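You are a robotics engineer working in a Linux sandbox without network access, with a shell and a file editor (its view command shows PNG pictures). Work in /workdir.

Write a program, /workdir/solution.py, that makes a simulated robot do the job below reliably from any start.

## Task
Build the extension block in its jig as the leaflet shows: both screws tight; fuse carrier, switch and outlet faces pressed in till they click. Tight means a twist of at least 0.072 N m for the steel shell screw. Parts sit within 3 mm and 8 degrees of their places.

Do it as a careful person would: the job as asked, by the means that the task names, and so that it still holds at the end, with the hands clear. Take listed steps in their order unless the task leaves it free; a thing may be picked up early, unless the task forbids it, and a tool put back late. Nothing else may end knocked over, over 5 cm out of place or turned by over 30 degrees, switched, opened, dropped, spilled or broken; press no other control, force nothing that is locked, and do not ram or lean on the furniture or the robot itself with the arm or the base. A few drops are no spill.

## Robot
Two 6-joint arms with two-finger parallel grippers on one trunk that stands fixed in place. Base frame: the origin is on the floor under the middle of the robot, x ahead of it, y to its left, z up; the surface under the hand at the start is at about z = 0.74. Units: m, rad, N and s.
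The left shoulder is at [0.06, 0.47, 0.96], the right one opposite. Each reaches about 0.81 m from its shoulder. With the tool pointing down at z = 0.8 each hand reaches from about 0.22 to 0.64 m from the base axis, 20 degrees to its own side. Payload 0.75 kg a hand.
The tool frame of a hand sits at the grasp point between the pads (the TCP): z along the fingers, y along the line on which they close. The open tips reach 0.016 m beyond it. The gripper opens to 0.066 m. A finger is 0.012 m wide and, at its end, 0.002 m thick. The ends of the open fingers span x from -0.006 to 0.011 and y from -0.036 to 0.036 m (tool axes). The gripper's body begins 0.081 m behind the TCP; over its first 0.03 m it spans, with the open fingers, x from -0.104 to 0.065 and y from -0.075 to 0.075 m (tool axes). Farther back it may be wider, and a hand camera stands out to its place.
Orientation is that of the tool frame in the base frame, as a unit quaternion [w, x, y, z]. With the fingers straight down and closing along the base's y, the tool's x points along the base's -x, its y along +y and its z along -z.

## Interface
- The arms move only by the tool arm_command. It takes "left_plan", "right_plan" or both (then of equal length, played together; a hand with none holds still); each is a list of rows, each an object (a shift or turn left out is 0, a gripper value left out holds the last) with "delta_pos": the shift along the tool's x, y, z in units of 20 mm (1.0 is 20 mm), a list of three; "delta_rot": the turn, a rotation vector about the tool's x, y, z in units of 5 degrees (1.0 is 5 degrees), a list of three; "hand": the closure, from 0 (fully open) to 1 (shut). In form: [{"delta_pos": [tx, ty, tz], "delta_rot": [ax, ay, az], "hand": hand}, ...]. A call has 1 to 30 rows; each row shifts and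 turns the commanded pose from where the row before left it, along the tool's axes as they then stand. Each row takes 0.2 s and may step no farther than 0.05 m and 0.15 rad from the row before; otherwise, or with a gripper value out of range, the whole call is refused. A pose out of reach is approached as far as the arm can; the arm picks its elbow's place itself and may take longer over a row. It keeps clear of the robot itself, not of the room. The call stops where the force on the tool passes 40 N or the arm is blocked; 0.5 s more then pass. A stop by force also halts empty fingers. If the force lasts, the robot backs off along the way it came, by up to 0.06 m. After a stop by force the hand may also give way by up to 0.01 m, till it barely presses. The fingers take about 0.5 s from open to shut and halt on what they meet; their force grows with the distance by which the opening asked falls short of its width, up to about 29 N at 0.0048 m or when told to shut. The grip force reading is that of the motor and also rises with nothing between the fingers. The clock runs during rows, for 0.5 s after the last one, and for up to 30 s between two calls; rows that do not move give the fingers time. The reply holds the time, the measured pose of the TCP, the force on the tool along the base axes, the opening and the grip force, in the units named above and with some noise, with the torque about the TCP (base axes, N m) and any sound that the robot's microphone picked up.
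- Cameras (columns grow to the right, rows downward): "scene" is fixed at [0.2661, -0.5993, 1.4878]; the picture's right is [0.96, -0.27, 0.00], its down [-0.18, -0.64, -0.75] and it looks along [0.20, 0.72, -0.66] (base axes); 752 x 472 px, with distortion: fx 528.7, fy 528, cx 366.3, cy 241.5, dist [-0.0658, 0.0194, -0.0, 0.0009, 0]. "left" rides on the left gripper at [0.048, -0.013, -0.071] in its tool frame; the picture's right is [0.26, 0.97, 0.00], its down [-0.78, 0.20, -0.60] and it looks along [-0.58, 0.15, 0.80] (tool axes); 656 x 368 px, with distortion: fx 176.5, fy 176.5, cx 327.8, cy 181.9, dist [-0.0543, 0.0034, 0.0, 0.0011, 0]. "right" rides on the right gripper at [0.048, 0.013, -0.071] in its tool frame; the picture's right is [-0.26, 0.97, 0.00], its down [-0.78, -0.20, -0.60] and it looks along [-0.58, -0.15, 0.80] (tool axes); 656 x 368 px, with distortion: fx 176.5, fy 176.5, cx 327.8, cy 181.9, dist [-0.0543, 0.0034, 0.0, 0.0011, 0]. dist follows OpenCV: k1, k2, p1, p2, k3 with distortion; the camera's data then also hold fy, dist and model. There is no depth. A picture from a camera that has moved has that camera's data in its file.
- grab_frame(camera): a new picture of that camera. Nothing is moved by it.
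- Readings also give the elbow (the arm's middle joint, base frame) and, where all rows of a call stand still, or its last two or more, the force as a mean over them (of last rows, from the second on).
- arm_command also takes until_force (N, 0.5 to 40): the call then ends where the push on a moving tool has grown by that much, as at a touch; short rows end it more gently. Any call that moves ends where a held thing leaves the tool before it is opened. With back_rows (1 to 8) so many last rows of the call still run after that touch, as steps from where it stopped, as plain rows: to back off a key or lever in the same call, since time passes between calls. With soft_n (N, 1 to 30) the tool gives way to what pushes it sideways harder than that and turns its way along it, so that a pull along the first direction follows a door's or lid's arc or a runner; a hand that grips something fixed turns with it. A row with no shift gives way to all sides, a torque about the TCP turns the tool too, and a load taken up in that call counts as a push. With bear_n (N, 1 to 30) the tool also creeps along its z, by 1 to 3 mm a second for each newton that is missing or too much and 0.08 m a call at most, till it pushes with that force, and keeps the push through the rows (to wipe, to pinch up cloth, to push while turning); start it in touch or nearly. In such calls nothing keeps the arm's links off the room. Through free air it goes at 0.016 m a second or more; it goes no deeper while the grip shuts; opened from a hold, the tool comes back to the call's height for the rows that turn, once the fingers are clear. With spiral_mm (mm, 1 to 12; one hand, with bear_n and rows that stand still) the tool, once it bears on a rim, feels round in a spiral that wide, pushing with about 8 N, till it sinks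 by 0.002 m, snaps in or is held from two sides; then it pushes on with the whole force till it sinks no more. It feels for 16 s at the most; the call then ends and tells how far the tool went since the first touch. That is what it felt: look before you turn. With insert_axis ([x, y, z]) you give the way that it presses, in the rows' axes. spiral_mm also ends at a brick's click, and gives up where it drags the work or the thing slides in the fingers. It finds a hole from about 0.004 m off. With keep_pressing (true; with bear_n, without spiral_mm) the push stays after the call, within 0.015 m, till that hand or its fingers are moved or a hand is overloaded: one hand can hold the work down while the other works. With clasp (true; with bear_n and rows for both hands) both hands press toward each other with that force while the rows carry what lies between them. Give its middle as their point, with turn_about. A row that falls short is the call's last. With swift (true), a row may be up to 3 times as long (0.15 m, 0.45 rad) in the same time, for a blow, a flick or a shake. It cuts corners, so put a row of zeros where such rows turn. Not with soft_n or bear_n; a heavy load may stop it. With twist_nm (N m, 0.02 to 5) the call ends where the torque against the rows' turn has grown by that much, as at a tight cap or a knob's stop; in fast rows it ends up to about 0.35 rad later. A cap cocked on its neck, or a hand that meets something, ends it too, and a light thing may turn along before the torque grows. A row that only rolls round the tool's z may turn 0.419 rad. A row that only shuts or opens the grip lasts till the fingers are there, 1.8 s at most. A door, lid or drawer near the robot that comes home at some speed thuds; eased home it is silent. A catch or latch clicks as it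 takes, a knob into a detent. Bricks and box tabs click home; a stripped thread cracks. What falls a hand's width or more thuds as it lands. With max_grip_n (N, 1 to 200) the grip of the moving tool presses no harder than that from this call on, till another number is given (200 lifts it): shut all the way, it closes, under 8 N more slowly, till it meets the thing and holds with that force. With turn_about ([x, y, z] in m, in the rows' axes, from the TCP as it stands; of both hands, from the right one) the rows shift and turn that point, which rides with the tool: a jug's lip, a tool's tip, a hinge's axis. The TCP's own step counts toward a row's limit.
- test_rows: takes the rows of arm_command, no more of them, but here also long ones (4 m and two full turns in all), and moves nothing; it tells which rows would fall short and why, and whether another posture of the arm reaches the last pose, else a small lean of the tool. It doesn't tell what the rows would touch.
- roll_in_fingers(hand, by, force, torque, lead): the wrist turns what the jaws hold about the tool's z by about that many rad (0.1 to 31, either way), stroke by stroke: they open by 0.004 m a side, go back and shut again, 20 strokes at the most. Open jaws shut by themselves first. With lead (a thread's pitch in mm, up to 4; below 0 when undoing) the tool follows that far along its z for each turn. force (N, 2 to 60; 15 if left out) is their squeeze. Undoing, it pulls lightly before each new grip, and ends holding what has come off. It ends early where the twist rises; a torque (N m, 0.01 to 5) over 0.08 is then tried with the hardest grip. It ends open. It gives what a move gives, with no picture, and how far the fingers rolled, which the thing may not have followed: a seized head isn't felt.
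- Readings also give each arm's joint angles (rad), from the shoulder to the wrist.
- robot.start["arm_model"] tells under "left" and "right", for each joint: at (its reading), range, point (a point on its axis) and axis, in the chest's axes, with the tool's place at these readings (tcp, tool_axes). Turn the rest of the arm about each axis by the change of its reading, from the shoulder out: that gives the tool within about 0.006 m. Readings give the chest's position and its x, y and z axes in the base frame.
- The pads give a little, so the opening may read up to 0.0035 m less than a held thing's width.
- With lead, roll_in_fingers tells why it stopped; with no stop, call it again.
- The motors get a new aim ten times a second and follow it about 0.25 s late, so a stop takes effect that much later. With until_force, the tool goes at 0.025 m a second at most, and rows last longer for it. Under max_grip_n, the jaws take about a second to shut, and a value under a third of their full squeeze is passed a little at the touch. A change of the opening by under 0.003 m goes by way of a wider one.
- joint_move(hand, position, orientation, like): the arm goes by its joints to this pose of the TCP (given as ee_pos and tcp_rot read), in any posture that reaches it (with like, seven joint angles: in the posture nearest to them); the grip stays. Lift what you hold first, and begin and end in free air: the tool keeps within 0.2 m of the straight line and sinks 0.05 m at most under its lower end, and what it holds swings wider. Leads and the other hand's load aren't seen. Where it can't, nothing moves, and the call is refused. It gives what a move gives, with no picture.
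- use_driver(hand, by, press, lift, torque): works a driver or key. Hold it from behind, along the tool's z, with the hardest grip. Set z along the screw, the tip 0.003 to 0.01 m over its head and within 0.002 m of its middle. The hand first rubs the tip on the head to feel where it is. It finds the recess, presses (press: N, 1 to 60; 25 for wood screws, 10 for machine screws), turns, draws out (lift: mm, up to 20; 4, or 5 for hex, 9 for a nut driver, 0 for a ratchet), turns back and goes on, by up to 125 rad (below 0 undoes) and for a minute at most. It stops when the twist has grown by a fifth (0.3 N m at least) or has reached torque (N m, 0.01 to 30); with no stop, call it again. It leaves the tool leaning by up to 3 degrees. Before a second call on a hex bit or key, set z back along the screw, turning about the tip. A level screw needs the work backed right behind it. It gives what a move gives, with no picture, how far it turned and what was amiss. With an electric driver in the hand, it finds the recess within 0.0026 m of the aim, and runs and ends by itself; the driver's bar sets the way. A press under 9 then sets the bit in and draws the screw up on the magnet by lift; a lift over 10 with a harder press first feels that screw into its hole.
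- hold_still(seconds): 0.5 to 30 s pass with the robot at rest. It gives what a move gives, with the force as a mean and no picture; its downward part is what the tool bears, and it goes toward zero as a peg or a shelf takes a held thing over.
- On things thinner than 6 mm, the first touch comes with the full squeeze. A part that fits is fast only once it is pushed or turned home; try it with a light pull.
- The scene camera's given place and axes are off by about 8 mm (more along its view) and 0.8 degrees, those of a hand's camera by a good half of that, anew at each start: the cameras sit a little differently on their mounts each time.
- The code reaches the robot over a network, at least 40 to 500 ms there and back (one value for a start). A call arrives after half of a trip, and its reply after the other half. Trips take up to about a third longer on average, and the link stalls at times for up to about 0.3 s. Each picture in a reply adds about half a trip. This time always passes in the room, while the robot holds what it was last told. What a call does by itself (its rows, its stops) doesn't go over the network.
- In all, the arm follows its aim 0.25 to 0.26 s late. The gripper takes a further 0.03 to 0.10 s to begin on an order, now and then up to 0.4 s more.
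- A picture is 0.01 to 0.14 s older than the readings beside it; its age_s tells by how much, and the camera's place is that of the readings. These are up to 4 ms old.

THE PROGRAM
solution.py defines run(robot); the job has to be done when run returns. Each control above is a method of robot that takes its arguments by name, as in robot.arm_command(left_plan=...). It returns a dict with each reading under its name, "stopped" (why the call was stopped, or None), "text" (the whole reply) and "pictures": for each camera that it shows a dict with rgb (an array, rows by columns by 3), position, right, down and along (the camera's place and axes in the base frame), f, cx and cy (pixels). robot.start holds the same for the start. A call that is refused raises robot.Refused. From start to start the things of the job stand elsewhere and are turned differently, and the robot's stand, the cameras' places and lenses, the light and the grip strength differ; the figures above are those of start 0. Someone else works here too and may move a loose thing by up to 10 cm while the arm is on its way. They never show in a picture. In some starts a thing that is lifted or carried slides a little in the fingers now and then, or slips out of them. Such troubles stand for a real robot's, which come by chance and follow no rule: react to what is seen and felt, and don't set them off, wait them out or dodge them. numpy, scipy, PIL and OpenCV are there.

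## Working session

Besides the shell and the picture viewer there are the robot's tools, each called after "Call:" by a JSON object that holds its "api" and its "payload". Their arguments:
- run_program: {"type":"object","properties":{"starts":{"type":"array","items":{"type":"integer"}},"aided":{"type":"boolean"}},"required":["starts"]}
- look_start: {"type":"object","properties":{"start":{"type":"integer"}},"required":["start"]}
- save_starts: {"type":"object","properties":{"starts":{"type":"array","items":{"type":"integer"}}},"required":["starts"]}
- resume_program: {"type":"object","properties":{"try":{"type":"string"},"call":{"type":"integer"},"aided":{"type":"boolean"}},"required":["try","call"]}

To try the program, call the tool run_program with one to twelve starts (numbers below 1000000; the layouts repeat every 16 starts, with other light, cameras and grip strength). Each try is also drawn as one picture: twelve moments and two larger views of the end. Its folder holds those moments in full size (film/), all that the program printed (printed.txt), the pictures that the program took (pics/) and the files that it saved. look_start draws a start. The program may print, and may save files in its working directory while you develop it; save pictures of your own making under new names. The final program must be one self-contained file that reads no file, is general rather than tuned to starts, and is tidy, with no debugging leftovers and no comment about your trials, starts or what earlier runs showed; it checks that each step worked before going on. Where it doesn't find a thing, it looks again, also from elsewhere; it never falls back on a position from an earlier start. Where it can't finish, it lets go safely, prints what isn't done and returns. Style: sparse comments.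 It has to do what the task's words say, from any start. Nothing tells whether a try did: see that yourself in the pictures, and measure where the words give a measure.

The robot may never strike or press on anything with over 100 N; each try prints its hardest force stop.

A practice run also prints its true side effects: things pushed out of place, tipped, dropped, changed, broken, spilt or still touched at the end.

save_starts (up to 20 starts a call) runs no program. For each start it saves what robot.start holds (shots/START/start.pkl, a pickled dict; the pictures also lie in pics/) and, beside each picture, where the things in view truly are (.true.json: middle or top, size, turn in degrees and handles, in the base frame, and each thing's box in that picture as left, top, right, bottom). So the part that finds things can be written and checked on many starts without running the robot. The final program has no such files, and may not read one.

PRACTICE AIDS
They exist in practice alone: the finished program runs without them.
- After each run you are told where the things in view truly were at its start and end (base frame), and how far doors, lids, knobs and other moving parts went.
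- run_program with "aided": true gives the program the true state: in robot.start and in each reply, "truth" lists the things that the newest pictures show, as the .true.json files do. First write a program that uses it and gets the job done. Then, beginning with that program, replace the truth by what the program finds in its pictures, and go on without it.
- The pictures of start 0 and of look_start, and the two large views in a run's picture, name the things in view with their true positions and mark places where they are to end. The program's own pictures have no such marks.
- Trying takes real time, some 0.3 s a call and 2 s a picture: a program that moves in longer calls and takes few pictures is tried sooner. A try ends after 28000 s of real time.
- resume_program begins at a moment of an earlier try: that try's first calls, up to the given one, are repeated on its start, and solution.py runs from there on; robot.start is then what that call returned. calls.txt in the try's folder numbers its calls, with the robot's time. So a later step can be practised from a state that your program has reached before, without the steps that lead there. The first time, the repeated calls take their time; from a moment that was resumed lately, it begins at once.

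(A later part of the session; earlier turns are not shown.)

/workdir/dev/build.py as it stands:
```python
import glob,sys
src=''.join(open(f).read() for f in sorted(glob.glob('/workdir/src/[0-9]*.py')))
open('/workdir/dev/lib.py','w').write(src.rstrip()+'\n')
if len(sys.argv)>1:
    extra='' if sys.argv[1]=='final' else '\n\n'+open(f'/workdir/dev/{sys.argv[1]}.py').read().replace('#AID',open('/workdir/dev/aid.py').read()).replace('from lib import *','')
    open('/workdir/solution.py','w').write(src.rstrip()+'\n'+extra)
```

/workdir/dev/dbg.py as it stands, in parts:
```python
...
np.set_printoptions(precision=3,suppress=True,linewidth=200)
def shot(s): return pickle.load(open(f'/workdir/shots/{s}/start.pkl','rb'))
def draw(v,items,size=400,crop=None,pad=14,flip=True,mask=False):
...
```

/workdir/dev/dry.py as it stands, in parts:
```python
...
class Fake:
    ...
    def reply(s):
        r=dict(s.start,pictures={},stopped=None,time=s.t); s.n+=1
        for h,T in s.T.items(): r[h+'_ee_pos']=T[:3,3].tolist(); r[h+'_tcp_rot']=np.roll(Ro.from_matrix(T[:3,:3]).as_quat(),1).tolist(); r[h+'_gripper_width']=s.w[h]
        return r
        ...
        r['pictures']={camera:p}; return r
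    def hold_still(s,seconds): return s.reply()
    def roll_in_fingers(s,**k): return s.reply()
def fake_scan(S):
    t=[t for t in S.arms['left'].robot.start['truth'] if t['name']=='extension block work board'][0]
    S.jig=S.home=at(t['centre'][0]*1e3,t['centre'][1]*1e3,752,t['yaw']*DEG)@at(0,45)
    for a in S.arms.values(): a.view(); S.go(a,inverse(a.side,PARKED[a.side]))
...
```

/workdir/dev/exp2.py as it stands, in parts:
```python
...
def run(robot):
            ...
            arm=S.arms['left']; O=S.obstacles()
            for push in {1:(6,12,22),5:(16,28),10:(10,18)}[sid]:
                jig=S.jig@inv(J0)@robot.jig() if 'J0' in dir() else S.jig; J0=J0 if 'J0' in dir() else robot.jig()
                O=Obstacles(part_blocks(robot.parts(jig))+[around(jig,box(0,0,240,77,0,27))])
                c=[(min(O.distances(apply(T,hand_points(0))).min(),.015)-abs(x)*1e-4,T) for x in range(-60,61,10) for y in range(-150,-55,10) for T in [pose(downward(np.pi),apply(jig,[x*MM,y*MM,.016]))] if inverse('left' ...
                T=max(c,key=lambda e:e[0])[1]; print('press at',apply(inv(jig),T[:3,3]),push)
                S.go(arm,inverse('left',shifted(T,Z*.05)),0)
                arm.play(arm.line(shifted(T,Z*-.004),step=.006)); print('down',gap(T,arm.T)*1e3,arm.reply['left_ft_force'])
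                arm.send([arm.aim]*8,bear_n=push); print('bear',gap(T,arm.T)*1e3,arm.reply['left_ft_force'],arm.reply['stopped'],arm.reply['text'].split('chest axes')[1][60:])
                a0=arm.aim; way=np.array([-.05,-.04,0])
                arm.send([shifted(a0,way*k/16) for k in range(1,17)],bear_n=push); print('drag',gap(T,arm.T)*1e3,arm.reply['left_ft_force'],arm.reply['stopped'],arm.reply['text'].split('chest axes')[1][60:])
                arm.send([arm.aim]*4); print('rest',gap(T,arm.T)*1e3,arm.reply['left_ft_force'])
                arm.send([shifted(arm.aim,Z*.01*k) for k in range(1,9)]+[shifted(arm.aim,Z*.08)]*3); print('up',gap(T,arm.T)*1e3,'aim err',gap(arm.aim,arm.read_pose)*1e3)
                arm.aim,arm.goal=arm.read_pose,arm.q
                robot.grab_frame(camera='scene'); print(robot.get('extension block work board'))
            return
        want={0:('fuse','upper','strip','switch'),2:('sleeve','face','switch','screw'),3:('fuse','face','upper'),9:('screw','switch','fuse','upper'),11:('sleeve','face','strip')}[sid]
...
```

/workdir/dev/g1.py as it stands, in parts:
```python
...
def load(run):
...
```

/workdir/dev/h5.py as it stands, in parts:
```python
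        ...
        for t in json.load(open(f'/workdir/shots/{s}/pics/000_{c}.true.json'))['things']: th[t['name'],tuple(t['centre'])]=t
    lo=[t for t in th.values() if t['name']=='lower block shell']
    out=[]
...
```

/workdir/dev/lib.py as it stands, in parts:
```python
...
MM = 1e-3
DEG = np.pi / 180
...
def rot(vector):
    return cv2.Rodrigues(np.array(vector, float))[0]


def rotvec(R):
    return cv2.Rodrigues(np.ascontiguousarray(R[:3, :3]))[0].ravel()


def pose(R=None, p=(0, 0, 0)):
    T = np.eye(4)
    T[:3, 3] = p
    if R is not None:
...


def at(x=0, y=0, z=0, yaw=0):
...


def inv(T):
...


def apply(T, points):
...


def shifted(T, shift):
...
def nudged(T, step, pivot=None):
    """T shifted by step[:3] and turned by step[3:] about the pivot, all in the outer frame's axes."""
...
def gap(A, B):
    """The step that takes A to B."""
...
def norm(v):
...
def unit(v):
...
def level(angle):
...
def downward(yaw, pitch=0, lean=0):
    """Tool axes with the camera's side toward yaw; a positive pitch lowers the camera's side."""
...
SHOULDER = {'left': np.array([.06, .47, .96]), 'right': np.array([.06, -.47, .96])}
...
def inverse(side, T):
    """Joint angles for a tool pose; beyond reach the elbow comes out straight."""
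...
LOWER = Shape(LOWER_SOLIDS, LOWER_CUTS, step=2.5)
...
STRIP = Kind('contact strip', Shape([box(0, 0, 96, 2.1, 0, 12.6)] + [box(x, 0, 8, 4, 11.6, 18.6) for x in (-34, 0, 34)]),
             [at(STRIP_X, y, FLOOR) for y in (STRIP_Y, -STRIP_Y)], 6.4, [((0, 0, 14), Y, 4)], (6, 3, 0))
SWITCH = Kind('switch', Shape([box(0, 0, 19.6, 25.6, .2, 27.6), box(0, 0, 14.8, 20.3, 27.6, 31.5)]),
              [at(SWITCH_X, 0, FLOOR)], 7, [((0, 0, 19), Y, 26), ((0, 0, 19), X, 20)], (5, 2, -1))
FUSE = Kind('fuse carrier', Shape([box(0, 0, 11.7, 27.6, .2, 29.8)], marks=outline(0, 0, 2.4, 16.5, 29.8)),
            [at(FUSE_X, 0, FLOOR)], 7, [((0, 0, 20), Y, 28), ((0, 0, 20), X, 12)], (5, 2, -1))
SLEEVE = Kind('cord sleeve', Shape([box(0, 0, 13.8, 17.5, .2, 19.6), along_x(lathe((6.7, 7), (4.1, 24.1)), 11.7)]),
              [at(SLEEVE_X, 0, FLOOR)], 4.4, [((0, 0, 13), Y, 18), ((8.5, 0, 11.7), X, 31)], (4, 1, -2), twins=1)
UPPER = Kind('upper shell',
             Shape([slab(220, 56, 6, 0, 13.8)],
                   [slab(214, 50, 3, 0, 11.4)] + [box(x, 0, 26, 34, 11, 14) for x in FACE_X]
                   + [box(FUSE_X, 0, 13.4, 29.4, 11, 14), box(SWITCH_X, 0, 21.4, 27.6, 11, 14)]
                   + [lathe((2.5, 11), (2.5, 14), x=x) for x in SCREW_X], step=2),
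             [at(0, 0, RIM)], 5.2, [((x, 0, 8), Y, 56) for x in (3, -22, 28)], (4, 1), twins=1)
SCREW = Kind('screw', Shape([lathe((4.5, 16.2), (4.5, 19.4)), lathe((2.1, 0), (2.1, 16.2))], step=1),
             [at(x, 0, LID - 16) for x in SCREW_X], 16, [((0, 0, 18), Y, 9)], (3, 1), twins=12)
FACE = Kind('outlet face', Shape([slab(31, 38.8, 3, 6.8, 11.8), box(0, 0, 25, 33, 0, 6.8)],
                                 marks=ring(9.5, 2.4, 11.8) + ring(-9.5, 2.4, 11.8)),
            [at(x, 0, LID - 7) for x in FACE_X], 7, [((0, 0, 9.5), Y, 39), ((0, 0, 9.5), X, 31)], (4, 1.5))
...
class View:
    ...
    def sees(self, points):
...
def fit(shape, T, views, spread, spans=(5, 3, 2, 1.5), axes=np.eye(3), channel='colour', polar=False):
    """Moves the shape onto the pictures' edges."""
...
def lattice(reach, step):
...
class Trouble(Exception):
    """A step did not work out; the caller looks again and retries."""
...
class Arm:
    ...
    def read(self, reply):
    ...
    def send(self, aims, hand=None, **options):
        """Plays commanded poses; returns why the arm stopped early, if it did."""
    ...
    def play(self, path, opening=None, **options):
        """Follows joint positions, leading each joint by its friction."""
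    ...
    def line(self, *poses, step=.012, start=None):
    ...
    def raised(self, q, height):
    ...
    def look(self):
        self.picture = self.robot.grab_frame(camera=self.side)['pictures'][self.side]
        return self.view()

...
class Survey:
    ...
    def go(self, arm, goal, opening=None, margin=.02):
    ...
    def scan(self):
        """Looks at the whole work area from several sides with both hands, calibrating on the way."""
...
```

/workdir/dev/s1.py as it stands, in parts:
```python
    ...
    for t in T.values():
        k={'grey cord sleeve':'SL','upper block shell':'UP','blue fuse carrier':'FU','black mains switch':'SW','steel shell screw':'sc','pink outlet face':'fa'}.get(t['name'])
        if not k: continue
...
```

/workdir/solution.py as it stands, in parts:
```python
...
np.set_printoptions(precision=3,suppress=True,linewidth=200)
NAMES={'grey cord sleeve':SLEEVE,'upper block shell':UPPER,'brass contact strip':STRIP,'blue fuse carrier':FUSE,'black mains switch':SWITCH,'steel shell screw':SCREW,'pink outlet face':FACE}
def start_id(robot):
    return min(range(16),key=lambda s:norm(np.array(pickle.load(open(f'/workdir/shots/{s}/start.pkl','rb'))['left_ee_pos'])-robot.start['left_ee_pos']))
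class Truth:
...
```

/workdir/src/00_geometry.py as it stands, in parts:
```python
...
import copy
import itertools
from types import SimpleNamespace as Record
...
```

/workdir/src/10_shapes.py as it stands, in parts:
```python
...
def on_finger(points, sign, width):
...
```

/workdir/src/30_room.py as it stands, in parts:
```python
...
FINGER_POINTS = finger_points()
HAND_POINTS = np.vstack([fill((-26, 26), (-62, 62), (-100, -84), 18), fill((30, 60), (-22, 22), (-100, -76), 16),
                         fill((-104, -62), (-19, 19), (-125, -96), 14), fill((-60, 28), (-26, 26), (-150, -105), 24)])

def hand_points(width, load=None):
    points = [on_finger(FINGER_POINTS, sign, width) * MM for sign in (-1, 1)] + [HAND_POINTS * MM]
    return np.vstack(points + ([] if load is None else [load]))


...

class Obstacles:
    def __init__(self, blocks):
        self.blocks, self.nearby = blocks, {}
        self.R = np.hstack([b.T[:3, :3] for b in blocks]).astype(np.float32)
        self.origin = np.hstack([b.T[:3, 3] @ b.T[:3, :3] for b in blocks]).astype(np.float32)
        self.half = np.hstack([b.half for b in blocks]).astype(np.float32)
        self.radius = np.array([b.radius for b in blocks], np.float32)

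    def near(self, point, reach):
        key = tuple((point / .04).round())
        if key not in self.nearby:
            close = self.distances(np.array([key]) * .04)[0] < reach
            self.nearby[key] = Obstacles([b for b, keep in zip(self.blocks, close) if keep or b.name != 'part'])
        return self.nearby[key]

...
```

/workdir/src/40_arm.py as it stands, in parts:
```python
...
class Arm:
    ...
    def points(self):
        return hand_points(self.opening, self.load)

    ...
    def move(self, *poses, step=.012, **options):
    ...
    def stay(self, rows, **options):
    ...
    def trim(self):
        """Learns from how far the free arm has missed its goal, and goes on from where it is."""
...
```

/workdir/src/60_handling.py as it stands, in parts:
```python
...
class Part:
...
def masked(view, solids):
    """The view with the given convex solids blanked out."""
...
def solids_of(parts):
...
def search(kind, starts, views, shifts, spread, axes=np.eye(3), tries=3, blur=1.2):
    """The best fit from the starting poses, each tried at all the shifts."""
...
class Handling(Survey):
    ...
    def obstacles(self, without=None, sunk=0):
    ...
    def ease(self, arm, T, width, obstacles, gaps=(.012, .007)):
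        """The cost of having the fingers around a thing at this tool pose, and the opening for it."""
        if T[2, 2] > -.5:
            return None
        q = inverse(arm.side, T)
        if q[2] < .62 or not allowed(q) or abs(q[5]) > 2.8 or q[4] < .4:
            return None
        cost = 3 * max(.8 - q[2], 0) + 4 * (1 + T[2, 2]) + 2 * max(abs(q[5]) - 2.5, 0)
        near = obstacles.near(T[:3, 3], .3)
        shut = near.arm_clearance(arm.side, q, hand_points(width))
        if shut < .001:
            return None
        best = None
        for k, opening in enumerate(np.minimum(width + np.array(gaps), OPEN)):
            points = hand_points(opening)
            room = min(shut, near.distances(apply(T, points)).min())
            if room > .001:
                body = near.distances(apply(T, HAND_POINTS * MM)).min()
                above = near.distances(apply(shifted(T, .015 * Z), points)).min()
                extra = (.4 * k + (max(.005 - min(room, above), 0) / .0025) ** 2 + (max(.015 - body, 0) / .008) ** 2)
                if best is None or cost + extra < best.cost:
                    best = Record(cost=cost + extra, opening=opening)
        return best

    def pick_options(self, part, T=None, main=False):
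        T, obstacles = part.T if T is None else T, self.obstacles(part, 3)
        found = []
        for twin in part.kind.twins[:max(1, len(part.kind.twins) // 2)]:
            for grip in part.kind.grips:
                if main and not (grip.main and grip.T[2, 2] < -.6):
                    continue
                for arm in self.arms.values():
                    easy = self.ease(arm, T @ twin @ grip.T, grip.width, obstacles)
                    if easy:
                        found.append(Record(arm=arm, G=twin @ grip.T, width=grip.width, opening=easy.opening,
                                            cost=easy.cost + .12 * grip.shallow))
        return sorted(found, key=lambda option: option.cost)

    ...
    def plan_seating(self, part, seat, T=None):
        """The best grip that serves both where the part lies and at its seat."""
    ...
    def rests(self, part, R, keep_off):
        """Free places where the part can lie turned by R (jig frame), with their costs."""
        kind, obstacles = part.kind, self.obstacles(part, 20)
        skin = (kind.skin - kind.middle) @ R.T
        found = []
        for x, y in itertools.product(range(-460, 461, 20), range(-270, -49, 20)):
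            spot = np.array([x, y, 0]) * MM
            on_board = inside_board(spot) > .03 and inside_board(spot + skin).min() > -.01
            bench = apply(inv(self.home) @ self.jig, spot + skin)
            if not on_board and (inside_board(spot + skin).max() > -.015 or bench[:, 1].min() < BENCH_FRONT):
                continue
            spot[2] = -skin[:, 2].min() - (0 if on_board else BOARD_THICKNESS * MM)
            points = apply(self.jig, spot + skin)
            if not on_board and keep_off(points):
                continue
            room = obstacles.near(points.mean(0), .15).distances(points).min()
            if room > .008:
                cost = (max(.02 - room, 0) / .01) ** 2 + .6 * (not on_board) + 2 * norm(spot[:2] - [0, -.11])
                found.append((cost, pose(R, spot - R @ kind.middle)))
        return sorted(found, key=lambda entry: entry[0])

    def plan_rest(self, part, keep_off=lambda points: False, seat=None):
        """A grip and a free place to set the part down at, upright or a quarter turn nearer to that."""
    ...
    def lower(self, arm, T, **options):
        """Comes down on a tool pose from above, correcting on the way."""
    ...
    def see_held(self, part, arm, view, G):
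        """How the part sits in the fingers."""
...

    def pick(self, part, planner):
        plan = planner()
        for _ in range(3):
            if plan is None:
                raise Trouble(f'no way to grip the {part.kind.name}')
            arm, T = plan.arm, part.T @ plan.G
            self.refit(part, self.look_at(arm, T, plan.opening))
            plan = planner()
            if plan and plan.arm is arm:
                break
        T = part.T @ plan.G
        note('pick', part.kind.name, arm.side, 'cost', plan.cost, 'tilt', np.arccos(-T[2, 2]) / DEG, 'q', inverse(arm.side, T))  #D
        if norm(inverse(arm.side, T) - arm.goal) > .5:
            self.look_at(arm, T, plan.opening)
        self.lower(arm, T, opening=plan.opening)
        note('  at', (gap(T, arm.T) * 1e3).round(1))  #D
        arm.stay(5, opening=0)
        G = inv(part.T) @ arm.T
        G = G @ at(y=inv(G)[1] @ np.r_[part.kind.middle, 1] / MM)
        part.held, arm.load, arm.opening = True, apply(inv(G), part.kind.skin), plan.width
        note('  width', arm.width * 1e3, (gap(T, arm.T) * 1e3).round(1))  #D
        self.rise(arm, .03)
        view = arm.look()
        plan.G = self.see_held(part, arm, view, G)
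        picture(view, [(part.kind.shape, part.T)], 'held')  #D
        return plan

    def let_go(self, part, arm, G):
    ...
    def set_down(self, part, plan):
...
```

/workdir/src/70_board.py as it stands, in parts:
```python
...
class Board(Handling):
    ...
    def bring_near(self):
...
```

```bash
cd /workdir/dev; cat > aid.py <<'E'
import sys,time,pickle,traceback,os; sys.path.insert(0,'/workdir/dev')
np.set_printoptions(precision=3,suppress=True,linewidth=250)
NAMES={'grey cord sleeve':SLEEVE,'upper block shell':UPPER,'brass contact strip':STRIP,'blue fuse carrier':FUSE,'black mains switch':SWITCH,'steel shell screw':SCREW,'pink outlet face':FACE}
DEV=Record(f=None,robot=None,n=0)
def note(*a):
    if DEV.f is None: DEV.f=open('log.txt','w')
    print(f'[{getattr(DEV.robot,"n",0)} {getattr(DEV.robot,"now",0):.0f}s c{time.process_time():.0f}]',*[round(float(x),2) if isinstance(x,(float,np.floating)) else x for x in a],file=DEV.f,flush=True)
def picture(v,items,tag):
    os.makedirs('dbg',exist_ok=True); w=copy.copy(v); w.cache={}; w.arm=None; w.rgb=None; w.mask=cv2.imencode('.png',v.mask.astype(np.uint8))[1]; w.side=v.arm.side; w.call=getattr(v,'call',DEV.robot.last)
    names={id(k.shape):n for n,k in NAMES.items()}; names[id(LOWER)]='lower'
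    pickle.dump((vars(w),[(names.get(id(s)),T) for s,T in items]),open(f'dbg/{w.call:04d}_{tag}.pkl','wb'))
def start_id(robot):
    return min(range(16),key=lambda s:norm(np.array(pickle.load(open(f'/workdir/shots/{s}/start.pkl','rb'))['left_ee_pos'])-robot.start['left_ee_pos']))
class Truth:
    def __init__(s,robot): s.r=robot; s.start=robot.start; s.Refused=robot.Refused; s.things=[]; s.n=0; s.now=0; s.last=0; s.add(robot.start); DEV.robot=s
    def add(s,r):
        new=r.get('truth') or []; s.now=r.get('time',s.now); s.new=new
        s.things=[t for t in s.things if not any(n['name']==t['name'] and (norm(np.subtract(n['centre'],t['centre']))<.02 or not any(w in t['name'] for w in('face','screw','strip','eye'))) for n in new)]+list(new)
    def __getattr__(s,name):
        def call(**kw):
            r=getattr(s.r,name)(**kw); s.n+=1; s.add(r)
            if name=='grab_frame': s.last=s.n
            tail=r['text'].split('chest axes')[-1].split('\n')[1:] if name!='grab_frame' else []
            if r.get('stopped') or tail: note('   >>',name,r.get('stopped') or '',' '.join(tail)[:400])
            return r
        return call
    def get(s,name): return [t for t in s.things if name in t['name']]
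    def jig(s):
        t=s.get('extension block work board')[0]; return at(t['centre'][0]*1e3,t['centre'][1]*1e3,752,t['yaw']*DEG)@at(0,45)
    def rel(s,part):
        "true place of a part relative to the lower shell"
        lo=s.get('lower block shell')[0]; J=at(lo['centre'][0]*1e3,lo['centre'][1]*1e3,752,lo['yaw']*DEG)
        c=[t for t in s.things if NAMES.get(t['name']) is part.kind]; t=min(c,key=lambda t:norm(t['centre']-part.centre))
        return f"true {(apply(inv(J),t['centre'])*1e3).round(0)} yaw {t['yaw']-lo['yaw']:.0f} tilt {t['tilt']} z {t['foot_top_z']}"
    def parts(s,jig,views):
        G=jig@inv(s.jig()); out=[]
        for t in s.things:
            if t['name'] in NAMES:
                k=NAMES[t['name']]; c=apply(G,t['centre']); R=G[:3,:3]@rot(Z*t['yaw']*DEG)
                if t['tilt']<3: T=pose(R,c-R@k.middle)
                else:
                    Rs=[rot(level(a*DEG)*t['tilt']*DEG)@R for a in range(0,360,15)] if t['tilt']<70 else [rot(Z*a*DEG)@rot(ax*t['tilt']*DEG) for a in range(0,360,15) for ax in ([Y] if k is SCREW else [X,Y,-X] if k is SLEEVE else [X,Y])]
                    vs=sorted([v for v in views if v.sees(c)],key=lambda v:norm(v.T[:3,3]-c))[:5]
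                    T=search(k,[pose(Q,c-Q@k.middle) for Q in Rs],vs,lattice((1,1,1),1),(1.5,1.5,1.5,8,8,8),tries=6).T
                out.append(Part(k,T)); note(t['name'],t['centre'],t['tilt'],np.arccos(np.clip(T[2,2],-1,1))/DEG)
        return out
E
cat > exp4.py <<'E'
from lib import *
#AID
RNG=np.random.default_rng(1)
class Lab(Board):
    def hover(self,part,plan,height=.008):
        arm=plan.arm; k=part.kind; T=shifted(self.jig@plan.goal,Z*(k.depth+height))@plan.G
        self.go(arm,arm.raised(inverse(arm.side,T),T[2,3]+.02),margin=.012); arm.move(T,step=.005)
        return self.see(part,plan,'hover')
    def see(self,part,plan,tag):
        arm=plan.arm; view=arm.look(); plan.G=self.see_held(part,arm,view,plan.G)
        up=[p for p in self.parts if p.kind is UPPER and p.seat is not None]
        if up: sh=UPPER.shape; f=fit(sh,up[0].T,[masked(view,solids_of([p for p in self.parts if p is not up[0]]))],(1.5,1.5,.7,.3,.3,.4),(4,3,2,1.5)); J=f.T@inv(UPPER.seats[0])
        else: sh=LOWER; f=fit(LOWER,self.jig,[masked(view,solids_of(self.parts))],(1.5,1.5,.7,.3,.3,.4),(4,3,2,1.5),polar=True); J=f.T
        picture(view,[(part.kind.shape,part.T),(sh,f.T)],tag)
        note(tag,'shell',f.score,int(f.count),(gap(self.jig,J)*1e3).round(1),'part in seat',(gap(np.eye(4),inv(J@plan.goal)@part.T)*1e3).round(1))
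        return J@plan.goal
    def where(self,plan,seat): return gap(np.eye(4),inv(seat)@plan.arm.T@inv(plan.G))*1e3
    def peck(self,part,plan,seat):
        arm,d=plan.arm,part.kind.depth; P=lambda z:shifted(seat,Z*z)@plan.G
        arm.move(P(d+.005),step=.002); arm.trim(); arm.move(P(d+.002),step=.0015); arm.trim(); self.pre=self.where(plan,seat)
        arm.move(P(max(d-.006,0)),step=.0015)
    def corner(self,part,plan,seat,tilt=7*DEG):
        arm,k=plan.arm,part.kind; d=k.depth
        s=np.sign(apply(inv(seat),SHOULDER[arm.side])*[1,1,0]); half={STRIP:(48,1),SWITCH:(10,13),FUSE:(6,14),SLEEVE:(7,9),FACE:(12.5,16.5),SCREW:(1.5,1.5),UPPER:(94,25)}[k]
        if k is SLEEVE: s[0]=-1*np.sign(1)
        c=s*np.r_[half,0]*MM; turn=np.array([-s[1],s[0],0])*tilt; back=-s*.0018
        if k is STRIP: turn*=[1.7,.4,0]; back*=[0,.5,0]
        if k is UPPER: turn*=[-.8,0,0]; c*=[0,-1,0]; back*=[0,1,0]
        if k is SCREW: turn*=1.3; back*=.4
        P=lambda share,b,z:seat@nudged(np.eye(4),np.r_[back*b+Z*(d+z),turn*share],c)@plan.G
        F=seat[:3,:3]@(s*[k not in(STRIP,UPPER),1,0])*1.2
        arm.move(P(1,1,.007),step=.004); arm.trim(); arm.move(P(1,1,.002),step=.0015); arm.trim(); self.pre=gap(P(1,1,.002),arm.T)*1e3
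        arm.move(P(1,1,-.0025),step=.0015); a=gap(P(1,0,0),arm.T)*1e3
        path=arm.line(P(1,0,-.003),step=.0008); arm.play(path+path[-1:],force=F); b=gap(P(1,0,0),arm.T)*1e3
        path=[inverse(arm.side,P(1-t,0,-.003-.001*t)) for t in np.linspace(.125,1,8)]; arm.play(path,force=F); c2=gap(P(0,0,0),arm.T)*1e3
        arm.move(P(0,0,-min(d,.007)),step=.001,force=F*.4); note('      corner',a[:3].round(1),b[:3].round(1),c2[:3].round(1))
    def scrub(self,part,plan,seat):
        arm,d=plan.arm,part.kind.depth; P=lambda z:shifted(seat,Z*z)@plan.G
        arm.move(P(d+.005),step=.002); arm.trim(); arm.move(P(d+.002),step=.0015); arm.trim(); self.pre=self.where(plan,seat)
        arm.move(P(d-.003),step=.0015); q=arm.goal; rad=unit((arm.T[:3,3]-SHOULDER[arm.side])*[1,1,0]); tan=np.cross(Z,rad); tr=[]
        for f in (0,.4,-.4,.8,-.8,1.2,-1.2):
            w=self.where(plan,seat); tr.append(w[:3].round(1).tolist())
            if w[2]<d*1e3-1.8: break
            arm.play([q+np.array([0,0,0,0,a,0])*.012 for a in(.5,1,1,0,-1,-1,0,1,1,0,-1,-1,-.5,0)],force=tan*f)
        note('      scrub',*tr); arm.move(P(max(d-.006,0)),step=.0015)
    def spiral(self,part,plan,seat):
        arm,d=plan.arm,part.kind.depth; P=lambda z:shifted(seat,Z*z)@plan.G
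        arm.move(P(d+.005),step=.002); arm.trim(); arm.move(P(d+.001),step=.0015); self.pre=self.where(plan,seat)
        arm.send([arm.aim]*10,bear_n=8,spiral_mm=3,insert_axis=(-arm.T[2,:3]).tolist()); self.resync=True
    def back_up(self,part,plan,seat):
        arm=plan.arm
        if getattr(self,'resync',0):
            self.resync=0
            for _ in range(8):
                if self.where(plan,seat)[2]>part.kind.depth*1e3+3: break
                arm.send([shifted(arm.aim,Z*.004*k) for k in(1,2)])
            T=shifted(arm.read_pose,Z*.012); v=rotvec(T); arm.read(arm.robot.joint_move(hand=arm.side,position=T[:3,3].tolist(),orientation=np.r_[np.cos(norm(v)/2),unit(v)*np.sin(norm(v)/2)].tolist())); arm.aim=T; arm.goal=arm.q; arm.lag*=0
        else: arm.goal=arm.q; T=arm.T; arm.move(shifted(T,Z*(part.kind.depth+.008-self.where(plan,seat)[2]*MM)),step=.003)
    def trial(self,name,part,plan,seat,off):
        t=DEV.robot.now; aim=seat@at(*off); getattr(self,name)(part,plan,aim); w=self.where(plan,seat); ok=w[2]<part.kind.depth*1e3-2.7
        note('TRIAL',part.kind.name,name,np.round(off,1),'OK' if ok else 'no','pre',self.pre.round(1),'end',w.round(1),f'{DEV.robot.now-t:.0f}s'); return ok
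    def seat_part(self,kind,seat,trials):
        loose=[p for p in self.parts if p.kind is kind and p.seat is None]
        plans=[(self.plan_seating(p,seat),p) for p in loose]; plan,part=min(plans,key=lambda e:e[0].cost if e[0] else 99)
        for _ in range(2):
            note('plan',kind.name,plan.cost if plan else None)
            if plan and plan.cost<3.5: break
            rest=self.plan_rest(part,seat=seat); note('  rest',rest.cost if rest else None)
            if plan and (not rest or rest.cost>plan.cost*1.5): break
            self.set_down(part,self.pick(part,lambda:self.plan_rest(part,seat=seat))); plan=self.plan_seating(part,seat)
        plan=self.pick(part,lambda:self.plan_seating(part,seat)); arm=plan.arm
        S=self.hover(part,plan); note('q',arm.q,'tilt',np.arccos(-arm.T[2,2])/DEG); ok=False
        for k,name in enumerate(trials+['peck','corner','scrub']*3):
            off=RNG.uniform(-1,1,2) if 0<k<len(trials) else np.zeros(2)
            ok=self.trial(name,part,plan,S,off)
            if k==0 or (ok and k>=len(trials)): self.see(part,plan,'in' if ok else 'rim'); note(DEV.robot.rel(part))
            if ok and k>=len(trials): break
            self.back_up(part,plan,S)
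            if k%3==2 or name=='spiral': S=self.see(part,plan,'again')
        if not ok: raise Trouble('not in')
        if kind is not SCREW: arm.move(S@plan.G,step=.0015)
        for f in (3,6,10,15,20,25)[:6 if kind in(FUSE,SWITCH,FACE) else 2]:
            arm.stay(2,force=-Z*f); note('  press',f,self.where(plan,S).round(1),arm.reply[arm.side+'_ft_force'])
            if 'click' in arm.heard: break
        arm.goal=arm.q; arm.stay(2)
        if kind is SCREW:
            note(DEV.robot.rel(part)); arm.stay(3,opening=.017); arm.goal=arm.q; T=arm.T; arm.move(shifted(T,Z*.03)); arm.load=None; part.held=False; part.seat=seat
            v=arm.look(); part.T=S.copy(); t=min(DEV.robot.get('steel shell screw'),key=lambda t:norm(t['centre']-part.centre)); part.T[2,3]=t['foot_top_z'][0]+self.jig[2,3]-.752; note('released',DEV.robot.rel(part)); picture(v,[(kind.shape,part.T)],'screw')
            R=min([self.jig[:3,:3]@downward(a) for a in(0,np.pi)],key=lambda R:abs(inverse(arm.side,pose(R,T[:3,3]))[5])); T=pose(R,apply(part.T,[0,0,.017])-R@[0,0,.016]); note('q',inverse(arm.side,T))
            self.go(arm,inverse(arm.side,shifted(T,Z*.02)),.02,.01); self.lower(arm,T); note('at',gap(T,arm.T)*1e3)
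            for by in (3,6,12,25):
                r=arm.robot.roll_in_fingers(hand=arm.side,by=by,force=15,torque=.08,lead=1.); arm.read(r); note('rolled',by,(gap(T,arm.T)*1e3).round(1),DEV.robot.rel(part))
            arm.send([shifted(arm.aim,Z*.005*k) for k in range(1,8)]); T=shifted(arm.read_pose,Z*.012); v=rotvec(T); arm.read(arm.robot.joint_move(hand=arm.side,position=T[:3,3].tolist(),orientation=np.r_[np.cos(norm(v)/2),unit(v)*np.sin(norm(v)/2)].tolist())); arm.aim=T; arm.goal=arm.q
        else: self.let_go(part,arm,plan.G); part.T=self.jig@plan.goal; part.seat=seat
        v=arm.look(); picture(v,[(kind.shape,part.T)],'done'); note('done',kind.name,DEV.robot.rel(part))
def run(robot):
    from rec import Rec
    robot=Truth(Rec(robot)); S=Lab(robot); sid=start_id(robot)
    try:
        S.scan(); S.parts=robot.parts(S.jig,S.views); S.bring_near()
        note('board',robot.get('extension block work board'),robot.get('lower block'),S.jig[:3,3])
        for kind in STRIP,SWITCH,FUSE,SLEEVE,UPPER,SCREW,FACE:
            for n,seat in enumerate(kind.seats):
                trials=['peck','corner','corner','scrub','scrub','spiral'] if kind in(STRIP,SLEEVE) else ['peck','corner','scrub'] if kind in(SWITCH,FUSE) else []
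                S.seat_part(kind,seat,trials)
    except Exception: note(traceback.format_exc())
E
python3 build.py exp4; time python3 dry.py 5; cut -c1-200 /tmp/log.txt | grep -v '^\[.*slide\|TRIAL\|corner\|scrub' | head -70
```

```text
time 294.9999999999941 calls 166 pics 16
[3 7s c2] grey cord sleeve [0.614, 0.148, 0.762] 0 0.0
[3 7s c2] upper block shell [0.443, 0.045, 0.759] 0 0.0
[3 7s c2] brass contact strip [0.59, 0.25, 0.761] 0 0.0
[3 7s c2] brass contact strip [0.55, 0.25, 0.761] 0 0.0
[3 7s c2] blue fuse carrier [0.401, -0.114, 0.767] 0 0.0
[3 7s c2] black mains switch [0.603, -0.144, 0.768] 0 0.0
[3 7s c2] steel shell screw [0.339, 0.043, 0.75] 0 0.0
[3 7s c2] steel shell screw [0.372, 0.061, 0.75] 0 0.0
[3 7s c2] pink outlet face [0.716, 0.313, 0.746] 0 0.0
[3 7s c2] pink outlet face [0.35, -0.077, 0.746] 0 0.0
[3 7s c2] pink outlet face [0.323, 0.158, 0.746] 0 0.0
[5 11s c11] refit screw 0.18 [  -7.9    5.8   -0.     0.2    0.1 -139.6]
[5 11s c19] pick screw left cost 0.26 tilt 0.01 q [-0.993  0.757  1.399  0.     0.986 -1.952]
[8 14s c19]   at [-4.5  1.3 -2.6  5.4  8.3 -8.7]
[9 16s c19]   width 0.0 [-4.5  1.3 -2.6  5.4  8.3 -8.7]
[11 18s c19] held screw 0 [-3.5 -0.7 -2.8  0.   0.   0. ]
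[15 24s c19] set down screw [-80. -50.   0.] [-1.3  3.1 -3.9  2.2  9.9 13.1]
[20 35s c27] refit screw 0.25 [  -3.3    5.6   -0.     0.4    0.7 -139.2]
[20 35s c34] pick screw left cost 0.28 tilt 0.05 q [-0.917  0.793  1.328 -0.     1.022 -0.062]
[23 38s c34]   at [ -3.3   1.8  -2.7   9.6   2.3 -13.9]
[24 40s c34]   width 0.0 [ -3.3   1.8  -2.7   9.6   2.3 -13.9]
[26 42s c34] held screw 0 [-3.5 -0.7 -2.8  0.   0.   0. ]
[30 48s c35] set down screw [-140. -130.    0.] [-1.3  4.6 -3.4  8.4  4.8  8.3]
[36 64s c41] refit outlet face 0.12 [  -5.2   -5.1   -0.    -0.    -0.2 -156.8]
[36 64s c47] pick outlet face right cost 0.58 tilt 0.01 q [ 0.941  0.733  1.487 -0.     0.921 -0.473]
[41 72s c47]   at [-3.4 -2.1 -2.5 -9.5  2.2  0.7]
[42 74s c47]   width 0.0 [-3.4 -2.1 -2.5 -9.5  2.2  0.7]
[44 75s c47] held outlet face 0.44 [ 3.8  0.1 -0.6 -1.3 68.4  4.3]
[49 89s c48] set down outlet face [140. -50.   0.] [  0.3  -4.4  -3.9  -9.4   3.4 -10.1]
[54 102s c53] refit outlet face 0.31 [-3.1 -3.2  0.   1.   1.1 -5.3]
[54 102s c59] pick outlet face left cost 0.33 tilt 0.08 q [-0.879  0.558  1.843 -0.     0.742 -0.263]
[57 106s c59]   at [-4.6  1.6 -2.1  5.   8.2  5.7]
[58 107s c59]   width 0.0 [-4.6  1.6 -2.1  5.   8.2  5.7]
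[60 109s c59] held outlet face 0.09 [ 0.5  0.5 -2.1 -0.5  4.  -0.4]
[64 118s c60] set down outlet face [-160.  -70.    0.] [-2.2  3.2 -3.6  1.5  9.8 14.1]
[73 134s c61] handle left 0.16 [-248.4    0.    17. ] 0.0 [-3.7 -0.3 -2.7  7.   7.1 -0.2]
[79 148s c62] handle right 0.69 [188.993 -33.     17.636] 0.0 [-3.2 -0.3 -2.8 -9.   3.9 -0.5]
[114 207s c64] jig 0.02 [-17.1   2.6   0.1   0.2   0.3 -14.6]
[114 207s c64] board [{'name': 'extension block work board', 'centre': [0.505, 0.045, 0.775], 'size': [0.536, 0.25, 0.07], 'yaw': -90.0, 'tilt': 0, 'foot_top_z': [0.74, 0.81], 'box': [263, 80, 526, 21
[114 207s c65] plan contact strip 0.36
[117 216s c66] refit contact strip 0.14 [-7.   5.7  0.   0.1  4.2 19.3]
[117 216s c66] pick contact strip left cost 0.36 tilt 0.24 q [-0.497  0.699  1.485 -0.002  0.962 -2.071]
[120 220s c66]   at [-2.5  3.  -2.5  0.9  9.8 14.2]
[121 221s c66]   width 0.0 [-2.5  3.  -2.5  0.9  9.8 14.2]
[123 223s c66] held contact strip 0.12 [-3.5  0.3 -2.7 -0.3 -2.9 -1.8]
[126 228s c67] held contact strip 0.12 [  -4.6   -0.2   -2.8   -0.3 -105.8    3.4]
[126 228s c67] hover shell 0.1 281 [-2.   0.2  0.5 -0.2 -0.2 -0.6] part in seat [ -3.4  -1.7  13.   -7.1 106.4  -2.6]
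[126 228s c67] q [-0.794  0.979  0.9   -0.012  1.272 -2.36 ] tilt 0.84
[130 232s c67] held contact strip 0.14 [-4.   1.4 -2.9 -6.4  4.2  4. ]
[130 232s c67] rim shell 0.06 339 [-0.7  1.  -0.  -1.4 -0.1 -5.6] part in seat [ -3.1   0.1  14.2   5.9 -18.9   0.4]
[130 232s c67] true [-205.    0.    9.] yaw 0 tilt 0 z [0.752, 0.771]
[146 255s c67] held contact strip 0.15 [ -2.6  -0.7  -2.3  11.3 129.2   9.3]
[146 255s c67] again shell 0.05 386 [-2.1  1.1  0.4 -0.6 -0.2 -2.2] part in seat [  -2.3    7.5   31.5   31.6 -142.2    2.4]
[166 295s c68] Traceback (most recent call last):
  File "/workdir/solution.py", line 1447, in run
    S.seat_part(kind,seat,trials)
    ~~~~~~~~~~~^^^^^^^^^^^^^^^^^^
  File "/workdir/solution.py", line 1420, in seat_part
    self.back_up(part,plan,S)
    ~~~~~~~~~~~~^^^^^^^^^^^^^
  File "/workdir/solution.py", line 1399, in back_up
    T=shifted(arm.read_pose,Z*.012); v=rotvec(T); arm.read(arm.robot.joint_move(hand=arm.side,position=T[:3,3].tolist(),orientation=np.r_[np.cos(norm(v)/2),unit(v)*np.sin(norm(v)/2)].tolist())); arm.a
                                                           ~~~~~~~~~~~~~~~~~~~~^^^^^^^^^^^^^^^^^^^^^^^^^^^^^^^^^^^^^^^^^^^^^^^^^^^^^^^^^^^^^^^^^^^^^^^^^^^^^^^^^^^^^^^^^^^^^^^^^^^^^^^^^^^^^^^^^
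  File "/workdir/solution.py", line 1318, in call
    r=getattr(s.r,name)(**kw); s.n+=1; s.add(r)
  File "/workdir/dev/rec.py", line 12, in call
    r=getattr(s.r,name)(**kw); s.n+=1; s.put(name,kw,r); return r
      ~~~~~~~^^^^^^^^^^
AttributeError: 'Fake' object has no attribute 'joint_move'

real	1m10.016s
user	1m7.268s
sys	0m0.457s
```

```bash
cd /workdir/src; python3 - <<'E'
p='60_handling.py'; s=open(p).read()
s=s.replace("range(-270, -49, 20)","range(-270, -69, 20)")
s=s.replace("""            plan = planner()
            if plan and plan.arm is arm:
                break
""","""            easy = self.ease(arm, part.T @ plan.G, plan.width, self.obstacles(part, 3))
            if easy and easy.cost < plan.pick_cost + .7:
                plan.opening = easy.opening
                break
            plan = planner()
            if plan and plan.arm is arm:
                break
""")
s=s.replace("cost=easy.cost + .12 * grip.shallow))","pick_cost=easy.cost, cost=easy.cost + .12 * grip.shallow))")
s=s.replace("""    def pick(self, part, planner):
        plan = planner()
""","""    def pick(self, part, planner, plan=None):
        plan = plan or planner()
""")
s=s.replace("near = obstacles.near(T[:3, 3], .3)","near = obstacles.near(T[:3, 3], .12)")
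s=s.replace("""        T, obstacles = part.T if T is None else T, self.obstacles(part, 3)
        found = []
""","""        T, obstacles = part.T if T is None else T, self.obstacles(part, 3)
        found, slant = [], (-.5 if T[2, 2] < .98 else -.75 if part.kind is not SCREW else -.95)
        if min(norm((T[:3, 3] - shoulder)[:2]) for shoulder in SHOULDER.values()) > .6:
            slant = -.5
""").replace("if main and not (grip.main and grip.T[2, 2] < -.6):","if (T @ twin @ grip.T)[2, 2] > slant or main and not (grip.main and grip.T[2, 2] < -.6):")
open(p,'w').write(s)
p='30_room.py'; s=open(p).read()
s=s.replace("if keep or b.name != 'part'])","if keep or b.name in TALL])").replace("class Obstacles:","TALL = ('bench', 'leaflet', 'driver')\n\n\nclass Obstacles:")
s=s.replace("""def hand_points(width, load=None):
    points = [on_finger(FINGER_POINTS, sign, width) * MM for sign in (-1, 1)] + [HAND_POINTS * MM]
    return np.vstack(points + ([] if load is None else [load]))
""","""@functools.lru_cache(200)
def hand_points(width):
    return np.vstack([on_finger(FINGER_POINTS, sign, width) for sign in (-1, 1)] + [HAND_POINTS]) * MM
""")
open(p,'w').write(s)
p='40_arm.py'; s=open(p).read()
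s=s.replace("return hand_points(self.opening, self.load)","return hand_points(self.opening) if self.load is None else np.vstack([hand_points(self.opening), self.load])")
open(p,'w').write(s)
p='00_geometry.py'; s=open(p).read(); open(p,'w').write(s.replace('import itertools','import functools\nimport itertools'))
E
cd ../dev; sed -i 's/plan=self.pick(part,lambda:self.plan_seating(part,seat));/plan=self.pick(part,lambda:self.plan_seating(part,seat),plan);/; s/self.pick(part,lambda:self.plan_rest(part,seat=seat)))/self.pick(part,lambda:self.plan_rest(part,seat=seat),rest))/' exp4.py
sed -i 's/^    def hold_still/    def joint_move(s,hand,position,orientation): s.T[hand]=quaternion_pose(position,orientation); return s.reply()\n    def hold_still/' dry.py
python3 build.py exp4; cat > /tmp/prof.py <<'E'
import cProfile,pstats,sys,runpy
sys.argv=['dry.py','2']; cProfile.run("runpy.run_path('/workdir/dev/dry.py',run_name='__main__')",'/tmp/p.out'); pstats.Stats('/tmp/p.out').sort_stats('cumtime').print_stats('solution',22)
E
python3 /tmp/prof.py | cut -c1-130 | tail -28; tail -5 /tmp/log.txt | cut -c1-200
```

```text
   List reduced from 2792 to 185 due to restriction <'solution'>
   List reduced from 185 to 22 due to restriction <22>

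   ncalls  tottime  percall  cumtime  percall filename:lineno(function)
        1    0.001    0.001   93.333   93.333 /workdir/solution.py:1448(run)
        8    0.048    0.006   67.332    8.416 /workdir/solution.py:1414(seat_part)
        5    0.031    0.006   57.124   11.425 /workdir/solution.py:1101(plan_rest)
    42571    1.494    0.000   47.471    0.001 /workdir/solution.py:1024(ease)
       22    0.570    0.026   44.998    2.045 /workdir/solution.py:1068(plan_seating)
    36423    0.284    0.000   30.519    0.001 /workdir/solution.py:1064(put_cost)
       12    0.024    0.002   26.558    2.213 /workdir/solution.py:1165(pick)
    23866    0.955    0.000   26.124    0.001 /workdir/solution.py:567(arm_clearance)
   100303   15.870    0.000   25.389    0.000 /workdir/solution.py:560(distances)
        1    0.004    0.004   25.352   25.352 /workdir/solution.py:1298(bring_near)
       60    1.347    0.022   20.617    0.344 /workdir/solution.py:1080(rests)
       27    0.391    0.014   16.960    0.628 /workdir/solution.py:1048(pick_options)
    45545    4.818    0.000   11.074    0.000 /workdir/solution.py:117(inverse)
    10206    0.032    0.000    9.836    0.001 /workdir/solution.py:1302(<lambda>)
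    10209    0.123    0.000    9.806    0.001 /workdir/solution.py:1227(in_the_way)
    40143    3.076    0.000    8.468    0.000 /workdir/solution.py:96(chain)
       41    0.006    0.000    7.474    0.182 /workdir/solution.py:841(travel)
   404564    0.807    0.000    7.472    0.000 /workdir/solution.py:19(rot)
       29    0.004    0.000    6.171    0.213 /workdir/solution.py:835(go)
    13242    0.742    0.000    5.861    0.000 /workdir/solution.py:601(between)
       27    0.005    0.000    5.577    0.207 /workdir/solution.py:1361(see)
      420    0.226    0.001    5.396    0.013 /workdir/solution.py:663(play)


  File "/workdir/solution.py", line 1416, in seat_part
    plans=[(self.plan_seating(p,seat),p) for p in loose]; plan,part=min(plans,key=lambda e:e[0].cost if e[0] else 99)
                                                                    ~~~^^^^^^^^^^^^^^^^^^^^^^^^^^^^^^^^^^^^^^^^^^^^^^
ValueError: min() iterable argument is empty
```

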